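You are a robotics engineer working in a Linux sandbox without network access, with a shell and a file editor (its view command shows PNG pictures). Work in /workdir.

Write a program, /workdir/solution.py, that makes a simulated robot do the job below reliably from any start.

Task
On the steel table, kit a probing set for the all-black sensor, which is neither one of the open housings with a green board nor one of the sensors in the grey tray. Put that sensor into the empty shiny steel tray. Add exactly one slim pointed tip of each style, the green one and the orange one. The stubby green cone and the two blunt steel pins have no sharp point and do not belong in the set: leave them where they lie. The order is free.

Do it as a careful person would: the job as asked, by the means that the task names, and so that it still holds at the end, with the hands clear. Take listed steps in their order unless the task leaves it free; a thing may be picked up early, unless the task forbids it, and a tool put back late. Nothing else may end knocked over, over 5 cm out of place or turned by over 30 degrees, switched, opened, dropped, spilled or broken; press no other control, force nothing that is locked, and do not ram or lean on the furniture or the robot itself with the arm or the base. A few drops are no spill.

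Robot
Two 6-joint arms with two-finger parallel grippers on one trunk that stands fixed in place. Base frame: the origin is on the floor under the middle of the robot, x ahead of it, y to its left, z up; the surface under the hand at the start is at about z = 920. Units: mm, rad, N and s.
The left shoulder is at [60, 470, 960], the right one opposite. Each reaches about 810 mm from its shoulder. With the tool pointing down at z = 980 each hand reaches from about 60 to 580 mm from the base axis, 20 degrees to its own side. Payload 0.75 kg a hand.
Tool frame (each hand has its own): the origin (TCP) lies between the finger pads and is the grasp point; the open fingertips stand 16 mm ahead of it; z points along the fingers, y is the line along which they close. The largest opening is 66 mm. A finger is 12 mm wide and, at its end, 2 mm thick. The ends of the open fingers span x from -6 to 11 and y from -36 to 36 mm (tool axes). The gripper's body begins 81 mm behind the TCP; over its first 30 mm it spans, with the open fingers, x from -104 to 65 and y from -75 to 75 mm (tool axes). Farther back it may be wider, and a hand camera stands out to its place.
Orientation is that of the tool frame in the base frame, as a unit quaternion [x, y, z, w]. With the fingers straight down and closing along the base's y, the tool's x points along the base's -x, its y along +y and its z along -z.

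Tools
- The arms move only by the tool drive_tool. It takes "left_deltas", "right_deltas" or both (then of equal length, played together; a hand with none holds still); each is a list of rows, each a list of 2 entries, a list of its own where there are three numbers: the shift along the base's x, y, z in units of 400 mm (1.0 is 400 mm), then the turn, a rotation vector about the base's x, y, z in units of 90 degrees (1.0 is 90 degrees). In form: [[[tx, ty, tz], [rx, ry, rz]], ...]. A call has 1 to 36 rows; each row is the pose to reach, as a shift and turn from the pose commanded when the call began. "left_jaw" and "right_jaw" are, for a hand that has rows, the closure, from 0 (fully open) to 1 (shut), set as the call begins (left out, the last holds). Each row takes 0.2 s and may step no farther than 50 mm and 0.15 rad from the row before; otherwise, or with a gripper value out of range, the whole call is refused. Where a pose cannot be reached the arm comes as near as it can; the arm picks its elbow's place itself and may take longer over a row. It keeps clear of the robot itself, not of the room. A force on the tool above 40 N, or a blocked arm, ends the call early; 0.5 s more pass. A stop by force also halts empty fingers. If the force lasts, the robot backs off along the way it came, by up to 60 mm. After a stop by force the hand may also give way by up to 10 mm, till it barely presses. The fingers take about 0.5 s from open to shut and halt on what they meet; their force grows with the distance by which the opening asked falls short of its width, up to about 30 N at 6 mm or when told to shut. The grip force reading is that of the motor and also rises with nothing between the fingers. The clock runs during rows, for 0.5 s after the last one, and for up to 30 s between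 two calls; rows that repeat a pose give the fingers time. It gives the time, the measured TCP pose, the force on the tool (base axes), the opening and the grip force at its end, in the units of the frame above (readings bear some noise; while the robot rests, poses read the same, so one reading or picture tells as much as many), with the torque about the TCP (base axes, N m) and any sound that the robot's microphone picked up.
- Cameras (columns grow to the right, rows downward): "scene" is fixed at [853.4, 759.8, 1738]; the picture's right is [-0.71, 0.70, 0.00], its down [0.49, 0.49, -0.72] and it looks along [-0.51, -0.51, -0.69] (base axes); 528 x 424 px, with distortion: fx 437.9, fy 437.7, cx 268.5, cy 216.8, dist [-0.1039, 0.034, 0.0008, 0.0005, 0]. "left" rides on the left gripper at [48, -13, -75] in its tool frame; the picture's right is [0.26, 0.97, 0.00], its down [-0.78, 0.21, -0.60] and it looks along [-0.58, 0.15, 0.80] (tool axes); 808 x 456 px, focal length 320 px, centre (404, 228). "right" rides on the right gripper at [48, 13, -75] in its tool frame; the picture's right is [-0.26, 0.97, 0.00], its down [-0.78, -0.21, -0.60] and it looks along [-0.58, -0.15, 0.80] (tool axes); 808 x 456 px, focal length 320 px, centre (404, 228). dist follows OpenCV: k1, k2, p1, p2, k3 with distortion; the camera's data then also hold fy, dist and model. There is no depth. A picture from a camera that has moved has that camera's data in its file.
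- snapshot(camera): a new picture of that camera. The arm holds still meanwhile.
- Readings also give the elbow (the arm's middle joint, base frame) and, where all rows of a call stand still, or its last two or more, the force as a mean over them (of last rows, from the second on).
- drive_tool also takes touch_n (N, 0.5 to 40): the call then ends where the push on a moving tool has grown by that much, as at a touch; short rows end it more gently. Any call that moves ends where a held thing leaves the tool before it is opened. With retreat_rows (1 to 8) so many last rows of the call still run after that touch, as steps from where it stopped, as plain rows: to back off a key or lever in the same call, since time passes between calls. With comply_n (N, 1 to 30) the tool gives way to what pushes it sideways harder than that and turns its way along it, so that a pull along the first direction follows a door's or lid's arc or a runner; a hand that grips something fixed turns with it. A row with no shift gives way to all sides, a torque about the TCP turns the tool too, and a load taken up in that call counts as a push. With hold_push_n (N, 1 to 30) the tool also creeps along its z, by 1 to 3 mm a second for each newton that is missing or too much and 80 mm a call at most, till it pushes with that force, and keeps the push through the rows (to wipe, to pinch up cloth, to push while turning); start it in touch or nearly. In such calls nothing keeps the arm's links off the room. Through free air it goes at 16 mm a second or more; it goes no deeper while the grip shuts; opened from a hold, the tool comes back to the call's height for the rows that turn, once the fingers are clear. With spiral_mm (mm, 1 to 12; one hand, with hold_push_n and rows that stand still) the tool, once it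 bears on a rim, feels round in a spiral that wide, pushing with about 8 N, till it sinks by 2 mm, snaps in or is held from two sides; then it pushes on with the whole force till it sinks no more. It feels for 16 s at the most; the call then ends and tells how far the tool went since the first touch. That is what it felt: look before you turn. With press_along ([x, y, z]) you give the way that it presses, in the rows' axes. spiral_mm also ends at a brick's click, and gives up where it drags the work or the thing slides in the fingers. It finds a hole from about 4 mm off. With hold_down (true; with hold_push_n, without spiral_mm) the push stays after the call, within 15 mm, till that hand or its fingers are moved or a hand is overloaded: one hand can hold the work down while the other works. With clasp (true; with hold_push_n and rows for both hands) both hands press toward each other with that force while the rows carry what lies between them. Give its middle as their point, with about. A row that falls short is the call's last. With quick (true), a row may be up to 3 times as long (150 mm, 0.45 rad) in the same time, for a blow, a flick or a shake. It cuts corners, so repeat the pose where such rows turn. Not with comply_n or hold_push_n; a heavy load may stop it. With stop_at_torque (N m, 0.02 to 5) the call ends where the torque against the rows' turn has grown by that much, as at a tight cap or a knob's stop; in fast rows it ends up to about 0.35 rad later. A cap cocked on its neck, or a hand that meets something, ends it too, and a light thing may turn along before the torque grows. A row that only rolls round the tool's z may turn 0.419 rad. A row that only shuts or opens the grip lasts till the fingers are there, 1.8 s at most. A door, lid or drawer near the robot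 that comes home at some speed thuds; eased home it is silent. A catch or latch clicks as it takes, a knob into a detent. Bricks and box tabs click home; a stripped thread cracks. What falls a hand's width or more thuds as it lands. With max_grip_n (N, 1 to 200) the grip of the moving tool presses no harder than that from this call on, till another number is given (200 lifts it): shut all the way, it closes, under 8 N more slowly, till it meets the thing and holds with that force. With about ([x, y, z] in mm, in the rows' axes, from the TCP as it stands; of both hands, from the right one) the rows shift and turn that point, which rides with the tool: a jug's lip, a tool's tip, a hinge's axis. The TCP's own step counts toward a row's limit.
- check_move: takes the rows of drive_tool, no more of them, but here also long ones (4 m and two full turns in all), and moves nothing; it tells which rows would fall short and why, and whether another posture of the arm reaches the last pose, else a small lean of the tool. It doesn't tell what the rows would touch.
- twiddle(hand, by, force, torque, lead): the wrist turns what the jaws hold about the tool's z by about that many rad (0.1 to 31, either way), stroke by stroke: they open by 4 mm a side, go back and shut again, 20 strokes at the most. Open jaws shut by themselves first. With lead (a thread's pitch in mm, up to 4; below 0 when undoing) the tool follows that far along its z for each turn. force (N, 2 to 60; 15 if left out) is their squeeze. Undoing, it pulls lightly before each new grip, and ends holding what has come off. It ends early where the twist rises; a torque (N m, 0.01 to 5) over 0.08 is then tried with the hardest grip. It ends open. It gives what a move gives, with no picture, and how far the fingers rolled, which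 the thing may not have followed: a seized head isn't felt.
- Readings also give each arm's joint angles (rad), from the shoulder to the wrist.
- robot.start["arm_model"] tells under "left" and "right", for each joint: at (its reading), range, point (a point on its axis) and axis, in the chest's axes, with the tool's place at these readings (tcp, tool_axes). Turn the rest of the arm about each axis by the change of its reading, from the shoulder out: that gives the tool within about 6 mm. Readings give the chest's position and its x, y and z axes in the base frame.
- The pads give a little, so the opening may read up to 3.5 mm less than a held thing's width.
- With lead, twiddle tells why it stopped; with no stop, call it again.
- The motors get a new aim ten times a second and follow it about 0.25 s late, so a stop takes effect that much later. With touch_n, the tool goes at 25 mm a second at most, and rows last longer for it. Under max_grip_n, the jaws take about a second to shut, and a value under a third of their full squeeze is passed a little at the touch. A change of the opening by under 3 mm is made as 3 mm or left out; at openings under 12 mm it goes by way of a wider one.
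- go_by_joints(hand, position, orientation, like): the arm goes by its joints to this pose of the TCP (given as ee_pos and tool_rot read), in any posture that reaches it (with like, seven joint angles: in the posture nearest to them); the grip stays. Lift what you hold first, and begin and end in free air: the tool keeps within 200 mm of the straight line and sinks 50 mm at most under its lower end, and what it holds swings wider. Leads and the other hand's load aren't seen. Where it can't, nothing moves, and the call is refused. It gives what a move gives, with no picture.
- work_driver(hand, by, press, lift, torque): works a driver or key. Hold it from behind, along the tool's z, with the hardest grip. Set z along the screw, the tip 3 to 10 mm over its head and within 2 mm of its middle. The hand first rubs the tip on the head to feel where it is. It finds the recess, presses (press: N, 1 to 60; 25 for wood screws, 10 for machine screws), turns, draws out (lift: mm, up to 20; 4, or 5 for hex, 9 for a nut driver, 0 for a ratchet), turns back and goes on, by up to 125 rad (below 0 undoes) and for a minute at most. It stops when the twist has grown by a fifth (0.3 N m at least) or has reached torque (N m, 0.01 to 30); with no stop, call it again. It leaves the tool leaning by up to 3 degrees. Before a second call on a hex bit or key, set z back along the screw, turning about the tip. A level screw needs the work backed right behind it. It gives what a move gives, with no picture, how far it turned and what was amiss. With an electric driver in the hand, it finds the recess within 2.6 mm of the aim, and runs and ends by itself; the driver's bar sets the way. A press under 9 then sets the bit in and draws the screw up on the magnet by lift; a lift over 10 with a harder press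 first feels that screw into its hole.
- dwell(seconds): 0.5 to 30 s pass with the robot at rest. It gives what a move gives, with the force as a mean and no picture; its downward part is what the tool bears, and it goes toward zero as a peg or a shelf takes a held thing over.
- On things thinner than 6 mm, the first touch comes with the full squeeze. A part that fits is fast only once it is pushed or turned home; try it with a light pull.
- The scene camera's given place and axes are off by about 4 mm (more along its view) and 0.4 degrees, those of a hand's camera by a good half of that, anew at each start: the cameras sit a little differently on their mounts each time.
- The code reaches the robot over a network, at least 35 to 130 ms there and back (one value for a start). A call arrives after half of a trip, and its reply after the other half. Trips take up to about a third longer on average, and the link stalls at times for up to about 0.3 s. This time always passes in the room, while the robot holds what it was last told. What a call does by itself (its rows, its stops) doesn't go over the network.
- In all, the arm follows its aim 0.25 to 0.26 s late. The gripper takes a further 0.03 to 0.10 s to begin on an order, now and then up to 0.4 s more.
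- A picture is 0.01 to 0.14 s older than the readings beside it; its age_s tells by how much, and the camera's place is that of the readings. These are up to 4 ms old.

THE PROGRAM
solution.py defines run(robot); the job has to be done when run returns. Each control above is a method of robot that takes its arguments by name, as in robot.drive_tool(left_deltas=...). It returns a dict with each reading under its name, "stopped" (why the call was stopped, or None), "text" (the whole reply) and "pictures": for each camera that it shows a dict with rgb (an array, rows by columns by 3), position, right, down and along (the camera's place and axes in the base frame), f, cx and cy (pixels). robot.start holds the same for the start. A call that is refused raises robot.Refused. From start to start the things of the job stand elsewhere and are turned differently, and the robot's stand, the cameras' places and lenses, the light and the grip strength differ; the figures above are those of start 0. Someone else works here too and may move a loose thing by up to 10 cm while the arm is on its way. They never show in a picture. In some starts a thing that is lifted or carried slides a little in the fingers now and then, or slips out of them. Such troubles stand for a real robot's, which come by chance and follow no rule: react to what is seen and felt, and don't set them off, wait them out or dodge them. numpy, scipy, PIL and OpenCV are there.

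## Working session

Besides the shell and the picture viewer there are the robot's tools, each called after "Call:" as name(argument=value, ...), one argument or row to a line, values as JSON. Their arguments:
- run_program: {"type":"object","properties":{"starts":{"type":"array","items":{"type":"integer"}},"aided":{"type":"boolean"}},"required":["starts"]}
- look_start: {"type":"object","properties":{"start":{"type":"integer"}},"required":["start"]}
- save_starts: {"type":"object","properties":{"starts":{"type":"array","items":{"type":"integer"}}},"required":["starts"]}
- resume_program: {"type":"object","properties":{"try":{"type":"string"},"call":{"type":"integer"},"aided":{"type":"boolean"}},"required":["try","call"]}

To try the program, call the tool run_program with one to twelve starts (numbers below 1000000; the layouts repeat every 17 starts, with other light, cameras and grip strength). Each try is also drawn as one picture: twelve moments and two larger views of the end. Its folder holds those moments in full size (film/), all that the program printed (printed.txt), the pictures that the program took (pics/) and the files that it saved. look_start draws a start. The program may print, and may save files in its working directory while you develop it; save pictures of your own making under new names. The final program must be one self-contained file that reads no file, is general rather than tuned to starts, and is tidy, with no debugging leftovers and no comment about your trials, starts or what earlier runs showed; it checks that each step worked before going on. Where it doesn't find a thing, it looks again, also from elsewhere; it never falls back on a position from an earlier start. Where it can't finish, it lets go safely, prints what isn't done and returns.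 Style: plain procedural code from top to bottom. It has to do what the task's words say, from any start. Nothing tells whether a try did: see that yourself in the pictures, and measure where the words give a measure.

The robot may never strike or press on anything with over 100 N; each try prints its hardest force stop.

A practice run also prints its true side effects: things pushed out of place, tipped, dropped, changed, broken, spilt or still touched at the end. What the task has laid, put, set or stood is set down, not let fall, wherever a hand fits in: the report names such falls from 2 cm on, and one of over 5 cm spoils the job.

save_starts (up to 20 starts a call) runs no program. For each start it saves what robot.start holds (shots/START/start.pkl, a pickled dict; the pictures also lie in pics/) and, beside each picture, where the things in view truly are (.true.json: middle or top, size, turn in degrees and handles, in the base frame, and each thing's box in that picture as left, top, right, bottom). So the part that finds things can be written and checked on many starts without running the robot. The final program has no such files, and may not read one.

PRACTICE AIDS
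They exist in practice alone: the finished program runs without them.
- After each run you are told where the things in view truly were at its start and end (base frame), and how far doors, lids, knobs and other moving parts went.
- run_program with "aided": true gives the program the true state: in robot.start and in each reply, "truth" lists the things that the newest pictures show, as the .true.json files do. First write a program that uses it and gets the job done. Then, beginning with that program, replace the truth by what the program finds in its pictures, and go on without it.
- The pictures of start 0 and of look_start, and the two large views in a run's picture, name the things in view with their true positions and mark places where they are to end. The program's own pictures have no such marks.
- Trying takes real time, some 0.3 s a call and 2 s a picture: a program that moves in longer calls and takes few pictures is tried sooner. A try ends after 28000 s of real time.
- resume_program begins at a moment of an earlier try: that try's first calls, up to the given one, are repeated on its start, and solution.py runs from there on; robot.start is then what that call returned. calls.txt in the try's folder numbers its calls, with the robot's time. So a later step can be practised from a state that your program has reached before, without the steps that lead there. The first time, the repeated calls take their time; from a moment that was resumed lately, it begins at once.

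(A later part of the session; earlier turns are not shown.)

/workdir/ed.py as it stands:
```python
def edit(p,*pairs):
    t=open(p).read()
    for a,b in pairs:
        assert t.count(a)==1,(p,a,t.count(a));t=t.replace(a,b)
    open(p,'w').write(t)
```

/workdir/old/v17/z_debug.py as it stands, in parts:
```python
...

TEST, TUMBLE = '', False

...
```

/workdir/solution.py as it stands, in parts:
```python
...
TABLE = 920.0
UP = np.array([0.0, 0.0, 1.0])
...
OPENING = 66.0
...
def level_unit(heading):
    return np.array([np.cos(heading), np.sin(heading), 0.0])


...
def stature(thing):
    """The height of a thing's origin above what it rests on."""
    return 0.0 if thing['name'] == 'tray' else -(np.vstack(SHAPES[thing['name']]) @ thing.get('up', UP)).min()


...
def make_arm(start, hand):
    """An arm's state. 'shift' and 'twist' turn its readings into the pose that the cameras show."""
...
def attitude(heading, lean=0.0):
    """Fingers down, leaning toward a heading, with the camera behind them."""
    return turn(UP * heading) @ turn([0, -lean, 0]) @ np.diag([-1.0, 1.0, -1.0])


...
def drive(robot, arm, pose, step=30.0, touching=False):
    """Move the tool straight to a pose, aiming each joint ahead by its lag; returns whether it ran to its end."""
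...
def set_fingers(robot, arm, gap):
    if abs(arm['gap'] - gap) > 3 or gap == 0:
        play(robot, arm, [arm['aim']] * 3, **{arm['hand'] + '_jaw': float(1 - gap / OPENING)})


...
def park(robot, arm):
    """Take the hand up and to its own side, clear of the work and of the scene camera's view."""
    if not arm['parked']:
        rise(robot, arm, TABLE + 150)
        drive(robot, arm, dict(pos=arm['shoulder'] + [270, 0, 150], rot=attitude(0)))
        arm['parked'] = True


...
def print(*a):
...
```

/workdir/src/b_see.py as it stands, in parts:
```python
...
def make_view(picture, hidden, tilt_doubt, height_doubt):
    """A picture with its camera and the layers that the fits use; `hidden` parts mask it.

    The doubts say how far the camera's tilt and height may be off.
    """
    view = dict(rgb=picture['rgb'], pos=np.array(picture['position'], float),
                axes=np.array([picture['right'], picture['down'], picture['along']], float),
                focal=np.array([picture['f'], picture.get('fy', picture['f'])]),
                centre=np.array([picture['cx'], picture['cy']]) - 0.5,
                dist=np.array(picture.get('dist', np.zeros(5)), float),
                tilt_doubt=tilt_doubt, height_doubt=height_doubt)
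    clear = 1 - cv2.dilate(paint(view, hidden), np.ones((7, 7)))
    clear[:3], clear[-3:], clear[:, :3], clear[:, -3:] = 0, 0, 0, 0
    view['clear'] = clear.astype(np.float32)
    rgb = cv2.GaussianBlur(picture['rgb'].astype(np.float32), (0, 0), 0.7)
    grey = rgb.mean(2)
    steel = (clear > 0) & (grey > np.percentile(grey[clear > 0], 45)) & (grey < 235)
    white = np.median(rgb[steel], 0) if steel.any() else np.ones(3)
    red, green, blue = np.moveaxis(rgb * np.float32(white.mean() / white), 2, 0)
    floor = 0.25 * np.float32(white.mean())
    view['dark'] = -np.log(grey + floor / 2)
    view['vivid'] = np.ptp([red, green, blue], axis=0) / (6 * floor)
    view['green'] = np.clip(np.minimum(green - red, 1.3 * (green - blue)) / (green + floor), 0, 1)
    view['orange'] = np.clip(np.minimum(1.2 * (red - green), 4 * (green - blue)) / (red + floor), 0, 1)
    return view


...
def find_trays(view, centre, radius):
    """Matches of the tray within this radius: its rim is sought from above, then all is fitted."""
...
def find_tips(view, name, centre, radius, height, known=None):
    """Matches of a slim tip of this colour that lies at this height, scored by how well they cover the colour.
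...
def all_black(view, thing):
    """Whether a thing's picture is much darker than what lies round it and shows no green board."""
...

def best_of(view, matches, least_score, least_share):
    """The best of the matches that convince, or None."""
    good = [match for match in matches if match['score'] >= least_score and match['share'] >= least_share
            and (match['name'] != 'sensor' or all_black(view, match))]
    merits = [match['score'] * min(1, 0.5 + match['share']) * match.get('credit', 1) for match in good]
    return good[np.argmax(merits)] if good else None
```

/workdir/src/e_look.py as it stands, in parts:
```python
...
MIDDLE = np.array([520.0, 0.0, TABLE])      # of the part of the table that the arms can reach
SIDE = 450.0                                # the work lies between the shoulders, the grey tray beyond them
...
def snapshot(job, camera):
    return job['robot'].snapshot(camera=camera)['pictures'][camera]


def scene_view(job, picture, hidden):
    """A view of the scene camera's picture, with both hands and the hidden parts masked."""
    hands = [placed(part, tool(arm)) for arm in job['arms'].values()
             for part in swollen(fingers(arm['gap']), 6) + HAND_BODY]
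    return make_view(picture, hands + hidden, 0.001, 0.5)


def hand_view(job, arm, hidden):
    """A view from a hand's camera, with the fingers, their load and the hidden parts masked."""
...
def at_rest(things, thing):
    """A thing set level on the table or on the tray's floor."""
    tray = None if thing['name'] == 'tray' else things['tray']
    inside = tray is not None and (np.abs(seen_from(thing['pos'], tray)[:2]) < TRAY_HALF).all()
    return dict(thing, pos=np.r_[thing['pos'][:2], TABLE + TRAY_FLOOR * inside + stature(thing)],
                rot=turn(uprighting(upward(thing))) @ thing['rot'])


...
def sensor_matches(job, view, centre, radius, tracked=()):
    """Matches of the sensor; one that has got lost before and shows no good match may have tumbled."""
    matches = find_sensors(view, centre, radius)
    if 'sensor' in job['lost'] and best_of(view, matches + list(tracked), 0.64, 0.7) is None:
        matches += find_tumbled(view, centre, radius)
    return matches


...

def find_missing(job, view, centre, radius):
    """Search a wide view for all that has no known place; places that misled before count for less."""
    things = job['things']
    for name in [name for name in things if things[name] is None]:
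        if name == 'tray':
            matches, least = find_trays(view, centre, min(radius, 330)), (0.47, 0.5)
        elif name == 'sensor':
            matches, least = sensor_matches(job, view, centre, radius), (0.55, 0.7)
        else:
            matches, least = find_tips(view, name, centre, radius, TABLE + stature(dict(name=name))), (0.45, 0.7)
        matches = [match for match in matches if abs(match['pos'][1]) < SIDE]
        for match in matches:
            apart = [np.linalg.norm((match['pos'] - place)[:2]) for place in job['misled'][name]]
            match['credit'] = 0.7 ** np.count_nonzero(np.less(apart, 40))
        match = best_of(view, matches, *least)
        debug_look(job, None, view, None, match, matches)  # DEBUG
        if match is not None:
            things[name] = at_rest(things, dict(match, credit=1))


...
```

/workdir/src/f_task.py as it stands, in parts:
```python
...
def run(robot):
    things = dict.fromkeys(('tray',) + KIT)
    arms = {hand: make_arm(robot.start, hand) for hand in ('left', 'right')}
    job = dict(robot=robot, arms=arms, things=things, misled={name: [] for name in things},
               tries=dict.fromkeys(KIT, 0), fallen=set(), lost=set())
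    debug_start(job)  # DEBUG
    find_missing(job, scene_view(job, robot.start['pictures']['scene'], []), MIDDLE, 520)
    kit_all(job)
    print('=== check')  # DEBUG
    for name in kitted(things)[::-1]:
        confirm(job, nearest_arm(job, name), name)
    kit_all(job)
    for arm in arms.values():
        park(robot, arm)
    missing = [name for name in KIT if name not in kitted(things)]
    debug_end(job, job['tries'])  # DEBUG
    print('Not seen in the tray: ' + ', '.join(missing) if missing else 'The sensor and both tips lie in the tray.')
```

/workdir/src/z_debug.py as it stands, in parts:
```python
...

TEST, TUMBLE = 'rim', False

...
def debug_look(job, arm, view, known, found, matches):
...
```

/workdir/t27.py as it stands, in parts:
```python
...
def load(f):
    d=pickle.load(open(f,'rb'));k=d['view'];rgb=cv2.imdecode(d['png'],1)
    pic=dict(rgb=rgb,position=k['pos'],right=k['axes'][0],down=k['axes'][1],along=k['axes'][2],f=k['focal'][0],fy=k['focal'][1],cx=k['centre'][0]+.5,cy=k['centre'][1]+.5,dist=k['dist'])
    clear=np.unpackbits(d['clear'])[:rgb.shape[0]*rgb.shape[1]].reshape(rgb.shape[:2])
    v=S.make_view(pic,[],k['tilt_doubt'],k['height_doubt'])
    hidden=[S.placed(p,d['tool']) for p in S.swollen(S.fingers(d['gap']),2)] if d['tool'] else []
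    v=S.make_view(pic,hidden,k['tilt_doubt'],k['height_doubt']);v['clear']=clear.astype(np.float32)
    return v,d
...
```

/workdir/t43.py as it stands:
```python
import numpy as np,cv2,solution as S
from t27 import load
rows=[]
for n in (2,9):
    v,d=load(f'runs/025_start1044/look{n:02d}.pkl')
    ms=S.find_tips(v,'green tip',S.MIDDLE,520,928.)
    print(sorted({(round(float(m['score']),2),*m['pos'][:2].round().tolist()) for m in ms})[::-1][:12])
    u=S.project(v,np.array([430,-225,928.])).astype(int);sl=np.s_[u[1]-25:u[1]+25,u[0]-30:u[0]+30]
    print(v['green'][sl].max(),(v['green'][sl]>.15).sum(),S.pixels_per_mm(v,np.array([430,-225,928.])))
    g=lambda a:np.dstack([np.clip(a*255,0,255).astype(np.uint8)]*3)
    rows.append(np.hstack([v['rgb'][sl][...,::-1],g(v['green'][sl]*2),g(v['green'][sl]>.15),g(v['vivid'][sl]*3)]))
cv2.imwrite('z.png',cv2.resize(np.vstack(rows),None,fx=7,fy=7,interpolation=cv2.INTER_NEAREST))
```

View /workdir/z.png

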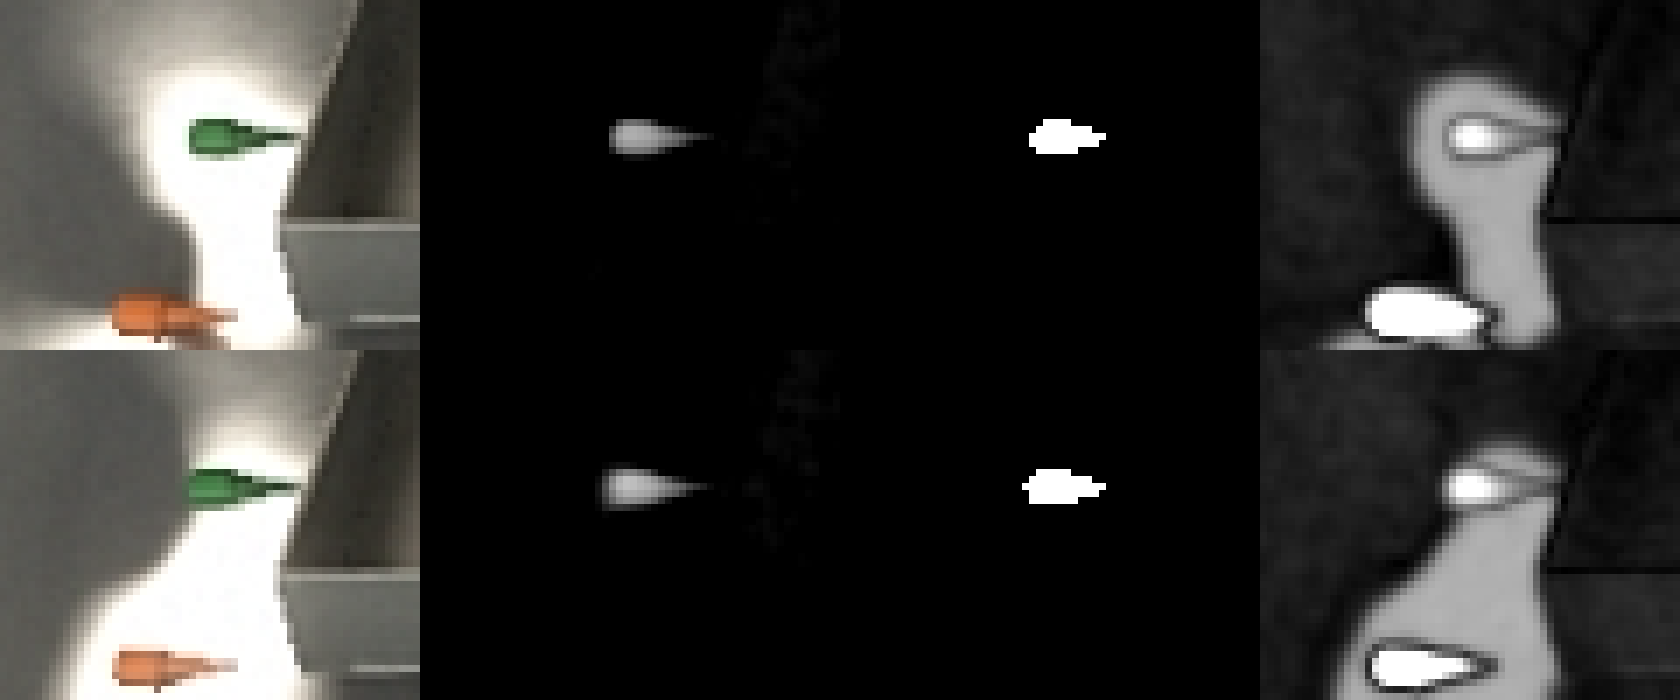

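```bash
cd /workdir && cp solution.py old/before_glare.py && python - <<'E'
from ed import edit
edit('src/b_see.py',
("""    red, green, blue = np.moveaxis(rgb * np.float32(white.mean() / white), 2, 0)
""","""    gains = np.float32(white.mean() / white)
    red, green, blue = np.moveaxis(np.minimum(rgb * gains, 250 * gains.min()), 2, 0)    # glare stays white
"""),
('''def best_of(view, matches, least_score, least_share):
    """The best of the matches that convince, or None."""
    good = [match for match in matches if match['score'] >= least_score and match['share'] >= least_share
            and (match['name'] != 'sensor' or all_black(view, match))]
    merits = [match['score'] * min(1, 0.5 + match['share']) * match.get('credit', 1) for match in good]
    return good[np.argmax(merits)] if good else None''','''def convincing(view, matches, least_score, least_share):
    return [match for match in matches if match['score'] >= least_score and match['share'] >= least_share
            and (match['name'] != 'sensor' or all_black(view, match))]


def merit(match):
    return match['score'] * min(1, 0.5 + match['share'])


def best_of(view, matches, least_score, least_share):
    """The best of the matches that convince, or None."""
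    return max(convincing(view, matches, least_score, least_share), key=merit, default=None)'''))
t=open('src/e_look.py').read()
t=t[:t.index('def find_missing')]+'''def candidates(job, name, view, centre, radius):
    """All that may be the tray or a thing in a wide view, each with how often its place has misled before."""
    if name == 'tray':
        matches, least = find_trays(view, centre, min(radius, 330)), (0.47, 0.5)
    elif name == 'sensor':
        matches, least = sensor_matches(job, view, centre, radius), (0.55, 0.7)
    else:
        matches, least = find_tips(view, name, centre, radius, TABLE + stature(dict(name=name))), (0.35, 0.7)
    debug_look(job, None, view, None, best_of(view, [m for m in matches if abs(m['pos'][1]) < SIDE], *least), matches)  # DEBUG
    return [dict(match, misled=sum(np.linalg.norm((match['pos'] - place)[:2]) < 40 for place in job['misled'][name]))
            for match in convincing(view, matches, *least) if abs(match['pos'][1]) < SIDE]


def unfound(found):
    """The names whose candidates, if they have any, have all misled before."""
    return [name for name, matches in found.items() if all(match['misled'] for match in matches)]


def search(job):
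    """Search for all that has no known place: with the scene camera, then across the table with each hand's."""
    robot, things = job['robot'], job['things']
    for arm in job['arms'].values():
        park(robot, arm)
    view = scene_view(job, snapshot(job, 'scene'), [])
    found = {name: candidates(job, name, view, MIDDLE, 520) for name in things if things[name] is None}
    for arm in job['arms'].values():
        inward = -np.sign(arm['shoulder'][1])
        for heading in inward * np.array([0.35, 0.75, 1.1]):
            if not unfound(found):
                break
            set_fingers(robot, arm, OPENING)
            foot, outward = np.r_[arm['shoulder'][:2], TABLE], level_unit(heading)
            drive(robot, arm, dict(pos=foot + 330 * outward + 210 * UP, rot=attitude(heading)))
            view = hand_view(job, arm, [])
            for name in unfound(found):
                found[name] += candidates(job, name, view, foot + 520 * outward, 220)
        park(robot, arm)
    for name, matches in found.items():
        if matches:
            things[name] = at_rest(things, max(matches, key=lambda match: merit(match) * 0.7 ** match['misled']))
'''
open('src/e_look.py','w').write(t)
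edit('src/f_task.py',("    find_missing(job, scene_view(job, robot.start['pictures']['scene'], []), MIDDLE, 520)\n",""))
edit('src/z_debug.py',("TEST, TUMBLE = 'rim', False","TEST, TUMBLE = '', False"))
E
python build.py; python t43.py; cat t29.py; df -h /workdir | tail -1
```

```text
[(0.48, 705.0, 4.0), (0.47, 705.0, 4.0), (0.44, 402.0, -233.0), (0.41, 704.0, 4.0), (0.35, 402.0, -236.0), (0.32, 401.0, -236.0)]
0.34226647 39 0.3729636488558919
[(0.48, 404.0, -232.0), (0.46, 705.0, 4.0), (0.45, 705.0, 4.0), (0.43, 704.0, 4.0), (0.42, 704.0, 4.0), (0.35, 405.0, -234.0)]
0.3774402 43 0.3729636488558919
import sys,glob,pickle,json,re,numpy as np
import solution as S
from t27 import load
rows=[];true=[]
for run in sorted(glob.glob('runs/013_*')+glob.glob('runs/015_*')):
    s=int(run.split('start')[1])%17
    T=json.load(open(f'shots/{s}/pics/000_scene.true.json'))['things']
    cone=[x for x in T if x['name']=='tumbling cone']
    if not cone: continue
    c=np.array(cone[0]['centre'],float)
    for f in sorted(glob.glob(run+'/look*.pkl')):
        d=pickle.load(open(f,'rb'))
        if d['found'] and d['found']['name']=='green tip': true.append((d['found']['score'],d['tool'] is not None))
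        v,d=load(f)
        ms=[m for m in S.find_tips(v,'green tip',c,45,928.) if m['share']>=.5]
        if ms:
            m=max(ms,key=lambda m:m['score']);rows.append((round(m['score'],2),round(m['share'],2),round(np.linalg.norm(v['pos']-c)),f[5:]))
rows.sort(reverse=True)
print(len(rows));[print(r) for r in rows[:8]]
print('near',[r for r in rows if r[2]<280][:6])
t=np.array(true);print('true hand',np.sort(t[t[:,1]>0,0])[:8].round(2),'true scene',np.sort(t[t[:,1]==0,0])[:8].round(2))
/dev/vda        252G  4.3G   77G   6% /
```

Call:
save_starts(
  starts=[3000,3001,3002,3003,3004,3005,3006,3007,3008,3009,3010,3011,3012,3013,3014,3015,3016,3017,3018,3019],
)

```text
shots/3000: start.pkl, pics/000_scene.true.json, pics/000_right.true.json, pics/000_left.true.json
shots/3001: start.pkl, pics/000_scene.true.json, pics/000_right.true.json, pics/000_left.true.json
shots/3002: start.pkl, pics/000_scene.true.json, pics/000_right.true.json, pics/000_left.true.json
shots/3003: start.pkl, pics/000_scene.true.json, pics/000_right.true.json, pics/000_left.true.json
shots/3004: start.pkl, pics/000_scene.true.json, pics/000_right.true.json, pics/000_left.true.json
shots/3005: start.pkl, pics/000_scene.true.json, pics/000_right.true.json, pics/000_left.true.json
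shots/3006: start.pkl, pics/000_scene.true.json, pics/000_right.true.json, pics/000_left.true.json
shots/3007: start.pkl, pics/000_scene.true.json, pics/000_right.true.json, pics/000_left.true.json
shots/3008: start.pkl, pics/000_scene.true.json, pics/000_right.true.json, pics/000_left.true.json
shots/3009: start.pkl, pics/000_scene.true.json, pics/000_right.true.json, pics/000_left.true.json
shots/3010: start.pkl, pics/000_scene.true.json, pics/000_right.true.json, pics/000_left.true.json
shots/3011: start.pkl, pics/000_scene.true.json, pics/000_right.true.json, pics/000_left.true.json
shots/3012: start.pkl, pics/000_scene.true.json, pics/000_right.true.json, pics/000_left.true.json
shots/3013: start.pkl, pics/000_scene.true.json, pics/000_right.true.json, pics/000_left.true.json
shots/3014: start.pkl, pics/000_scene.true.json, pics/000_right.true.json, pics/000_left.true.json
shots/3015: start.pkl, pics/000_scene.true.json, pics/000_right.true.json, pics/000_left.true.json
shots/3016: start.pkl, pics/000_scene.true.json, pics/000_right.true.json, pics/000_left.true.json
shots/3017: start.pkl, pics/000_scene.true.json, pics/000_right.true.json, pics/000_left.true.json
shots/3018: start.pkl, pics/000_scene.true.json, pics/000_right.true.json, pics/000_left.true.json
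shots/3019: start.pkl, pics/000_scene.true.json, pics/000_right.true.json, pics/000_left.true.json
```

Call:
save_starts(
  starts=[3020,3021,3022,3023,3024,3025,3026,3027,3028,3029,3030,3031,3032,3033,3034,3035,3036,3037,3038,1044],
)

```text
shots/3020: start.pkl, pics/000_scene.true.json, pics/000_right.true.json, pics/000_left.true.json
shots/3021: start.pkl, pics/000_scene.true.json, pics/000_right.true.json, pics/000_left.true.json
shots/3022: start.pkl, pics/000_scene.true.json, pics/000_right.true.json, pics/000_left.true.json
shots/3023: start.pkl, pics/000_scene.true.json, pics/000_right.true.json, pics/000_left.true.json
shots/3024: start.pkl, pics/000_scene.true.json, pics/000_right.true.json, pics/000_left.true.json
shots/3025: start.pkl, pics/000_scene.true.json, pics/000_right.true.json, pics/000_left.true.json
shots/3026: start.pkl, pics/000_scene.true.json, pics/000_right.true.json, pics/000_left.true.json
shots/3027: start.pkl, pics/000_scene.true.json, pics/000_right.true.json, pics/000_left.true.json
shots/3028: start.pkl, pics/000_scene.true.json, pics/000_right.true.json, pics/000_left.true.json
shots/3029: start.pkl, pics/000_scene.true.json, pics/000_right.true.json, pics/000_left.true.json
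shots/3030: start.pkl, pics/000_scene.true.json, pics/000_right.true.json, pics/000_left.true.json
shots/3031: start.pkl, pics/000_scene.true.json, pics/000_right.true.json, pics/000_left.true.json
shots/3032: start.pkl, pics/000_scene.true.json, pics/000_right.true.json, pics/000_left.true.json
shots/3033: start.pkl, pics/000_scene.true.json, pics/000_right.true.json, pics/000_left.true.json
shots/3034: start.pkl, pics/000_scene.true.json, pics/000_right.true.json, pics/000_left.true.json
shots/3035: start.pkl, pics/000_scene.true.json, pics/000_right.true.json, pics/000_left.true.json
shots/3036: start.pkl, pics/000_scene.true.json, pics/000_right.true.json, pics/000_left.true.json
shots/3037: start.pkl, pics/000_scene.true.json, pics/000_right.true.json, pics/000_left.true.json
shots/3038: start.pkl, pics/000_scene.true.json, pics/000_right.true.json, pics/000_left.true.json
shots/1044: start.pkl, pics/000_scene.true.json, pics/000_right.true.json, pics/000_left.true.json
```

Call:
save_starts(
  starts=[3040,3041,3042,3043,3044,3045,3046,3047,3048,3049,3050,3051,3052,3053,3054,3055,3056,3057,3058,3059],
)

```text
shots/3040: start.pkl, pics/000_scene.true.json, pics/000_right.true.json, pics/000_left.true.json
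shots/3041: start.pkl, pics/000_scene.true.json, pics/000_right.true.json, pics/000_left.true.json
shots/3042: start.pkl, pics/000_scene.true.json, pics/000_right.true.json, pics/000_left.true.json
shots/3043: start.pkl, pics/000_scene.true.json, pics/000_right.true.json, pics/000_left.true.json
shots/3044: start.pkl, pics/000_scene.true.json, pics/000_right.true.json, pics/000_left.true.json
shots/3045: start.pkl, pics/000_scene.true.json, pics/000_right.true.json, pics/000_left.true.json
shots/3046: start.pkl, pics/000_scene.true.json, pics/000_right.true.json, pics/000_left.true.json
shots/3047: start.pkl, pics/000_scene.true.json, pics/000_right.true.json, pics/000_left.true.json
shots/3048: start.pkl, pics/000_scene.true.json, pics/000_right.true.json, pics/000_left.true.json
shots/3049: start.pkl, pics/000_scene.true.json, pics/000_right.true.json, pics/000_left.true.json
shots/3050: start.pkl, pics/000_scene.true.json, pics/000_right.true.json, pics/000_left.true.json
shots/3051: start.pkl, pics/000_scene.true.json, pics/000_right.true.json, pics/000_left.true.json
shots/3052: start.pkl, pics/000_scene.true.json, pics/000_right.true.json, pics/000_left.true.json
shots/3053: start.pkl, pics/000_scene.true.json, pics/000_right.true.json, pics/000_left.true.json
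shots/3054: start.pkl, pics/000_scene.true.json, pics/000_right.true.json, pics/000_left.true.json
shots/3055: start.pkl, pics/000_scene.true.json, pics/000_right.true.json, pics/000_left.true.json
shots/3056: start.pkl, pics/000_scene.true.json, pics/000_right.true.json, pics/000_left.true.json
shots/3057: start.pkl, pics/000_scene.true.json, pics/000_right.true.json, pics/000_left.true.json
shots/3058: start.pkl, pics/000_scene.true.json, pics/000_right.true.json, pics/000_left.true.json
shots/3059: start.pkl, pics/000_scene.true.json, pics/000_right.true.json, pics/000_left.true.json
```

Call:
save_starts(
  starts=[3060,3061,3062,3063,3064,3065,3066,3067,3068,3069,3070,3071,3072,3073,3074,3075,3076,3077,3078,3079],
)

```text
shots/3060: start.pkl, pics/000_scene.true.json, pics/000_right.true.json, pics/000_left.true.json
shots/3061: start.pkl, pics/000_scene.true.json, pics/000_right.true.json, pics/000_left.true.json
shots/3062: start.pkl, pics/000_scene.true.json, pics/000_right.true.json, pics/000_left.true.json
shots/3063: start.pkl, pics/000_scene.true.json, pics/000_right.true.json, pics/000_left.true.json
shots/3064: start.pkl, pics/000_scene.true.json, pics/000_right.true.json, pics/000_left.true.json
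shots/3065: start.pkl, pics/000_scene.true.json, pics/000_right.true.json, pics/000_left.true.json
shots/3066: start.pkl, pics/000_scene.true.json, pics/000_right.true.json, pics/000_left.true.json
shots/3067: start.pkl, pics/000_scene.true.json, pics/000_right.true.json, pics/000_left.true.json
shots/3068: start.pkl, pics/000_scene.true.json, pics/000_right.true.json, pics/000_left.true.json
shots/3069: start.pkl, pics/000_scene.true.json, pics/000_right.true.json, pics/000_left.true.json
shots/3070: start.pkl, pics/000_scene.true.json, pics/000_right.true.json, pics/000_left.true.json
shots/3071: start.pkl, pics/000_scene.true.json, pics/000_right.true.json, pics/000_left.true.json
shots/3072: start.pkl, pics/000_scene.true.json, pics/000_right.true.json, pics/000_left.true.json
shots/3073: start.pkl, pics/000_scene.true.json, pics/000_right.true.json, pics/000_left.true.json
shots/3074: start.pkl, pics/000_scene.true.json, pics/000_right.true.json, pics/000_left.true.json
shots/3075: start.pkl, pics/000_scene.true.json, pics/000_right.true.json, pics/000_left.true.json
shots/3076: start.pkl, pics/000_scene.true.json, pics/000_right.true.json, pics/000_left.true.json
shots/3077: start.pkl, pics/000_scene.true.json, pics/000_right.true.json, pics/000_left.true.json
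shots/3078: start.pkl, pics/000_scene.true.json, pics/000_right.true.json, pics/000_left.true.json
shots/3079: start.pkl, pics/000_scene.true.json, pics/000_right.true.json, pics/000_left.true.json
```

```bash
cd /workdir && cat > t44.py <<'E'
# scene detection on saved starts: score of the true thing and of the best wrong one
import os;os.environ['OMP_NUM_THREADS']='1'
import glob,pickle,json,sys,numpy as np,cv2
cv2.setNumThreads(1)
import solution as S
from multiprocessing import Pool
S.debug_look=lambda *a:None
names=['green tip','orange tip']+(['tray','sensor'] if 'all' in sys.argv else [])
def one(s):
    st=pickle.load(open(f'shots/{s}/start.pkl','rb'));T=json.load(open(f'shots/{s%17}/pics/000_scene.true.json'))['things']
    g=lambda n:[np.array(x['centre'][:2]) for x in T if x['name']==n]
    true={'tray':g('steel tray')[0],'sensor':g('pressure sensor')[0],'orange tip':g('dosing nozzle')[0]-[0,13],'green tip':g('dosing nozzle')[1]-[0,13]}
    job=dict(arms={h:S.make_arm(st,h) for h in ('left','right')},lost=set(),misled={n:[] for n in true})
    v=S.scene_view(job,st['pictures']['scene'],[]);out=[]
    for n in names:
        ms=S.candidates(job,n,v,S.MIDDLE,520);ok=lambda m:np.linalg.norm(m['pos'][:2]-true[n])<40
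        out.append([max([S.merit(m) for m in ms if ok(m)],default=0),max([S.merit(m) for m in ms if not ok(m)],default=0)])
    return out
if __name__=='__main__':
    ss=sorted(int(x) for x in os.listdir('shots'));R=np.array(Pool(2).map(one,ss))
    for i,n in enumerate(names):
        o=np.argsort(R[:,i,0]-R[:,i,1])[:6];print(n,'median',np.median(R[:,i],0).round(2),'closest',[(ss[k],*R[k,i].round(2).tolist()) for k in o],'lowest',[(ss[k],float(R[k,i,0].round(2))) for k in np.argsort(R[:,i,0])[:5]])
E
time python t44.py all
```

```text
green tip median [0.82 0.4 ] closest [(1044, 0.45, 0.49), (11, 0.74, 0.56), (3019, 0.69, 0.51), (3005, 0.78, 0.59), (3031, 0.82, 0.63), (3066, 0.7, 0.49)] lowest [(1044, 0.45), (3, 0.57), (15, 0.65), (0, 0.66), (3023, 0.68)]
orange tip median [0.82 0.  ] closest [(3054, 0.82, 0.4), (3041, 0.84, 0.4), (5, 0.66, 0.0), (3052, 0.68, 0.0), (15, 0.69, 0.0), (3006, 0.73, 0.0)] lowest [(5, 0.66), (3052, 0.68), (15, 0.69), (3006, 0.73), (3002, 0.73)]
tray median [0.6 0. ] closest [(3031, 0.61, 0.48), (3066, 0.65, 0.5), (3062, 0.69, 0.53), (3, 0.5, 0.0), (3024, 0.53, 0.0), (3033, 0.53, 0.0)] lowest [(3, 0.5), (3024, 0.53), (3033, 0.53), (3065, 0.54), (15, 0.54)]
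sensor median [0.74 0.  ] closest [(3057, 0.64, 0.0), (3012, 0.65, 0.0), (7, 0.66, 0.0), (3002, 0.67, 0.0), (3058, 0.68, 0.0), (3071, 0.68, 0.0)] lowest [(3057, 0.64), (3012, 0.65), (7, 0.66), (3002, 0.67), (3058, 0.68)]
real	4m27.062s
user	8m28.336s
sys	0m0.579s
```

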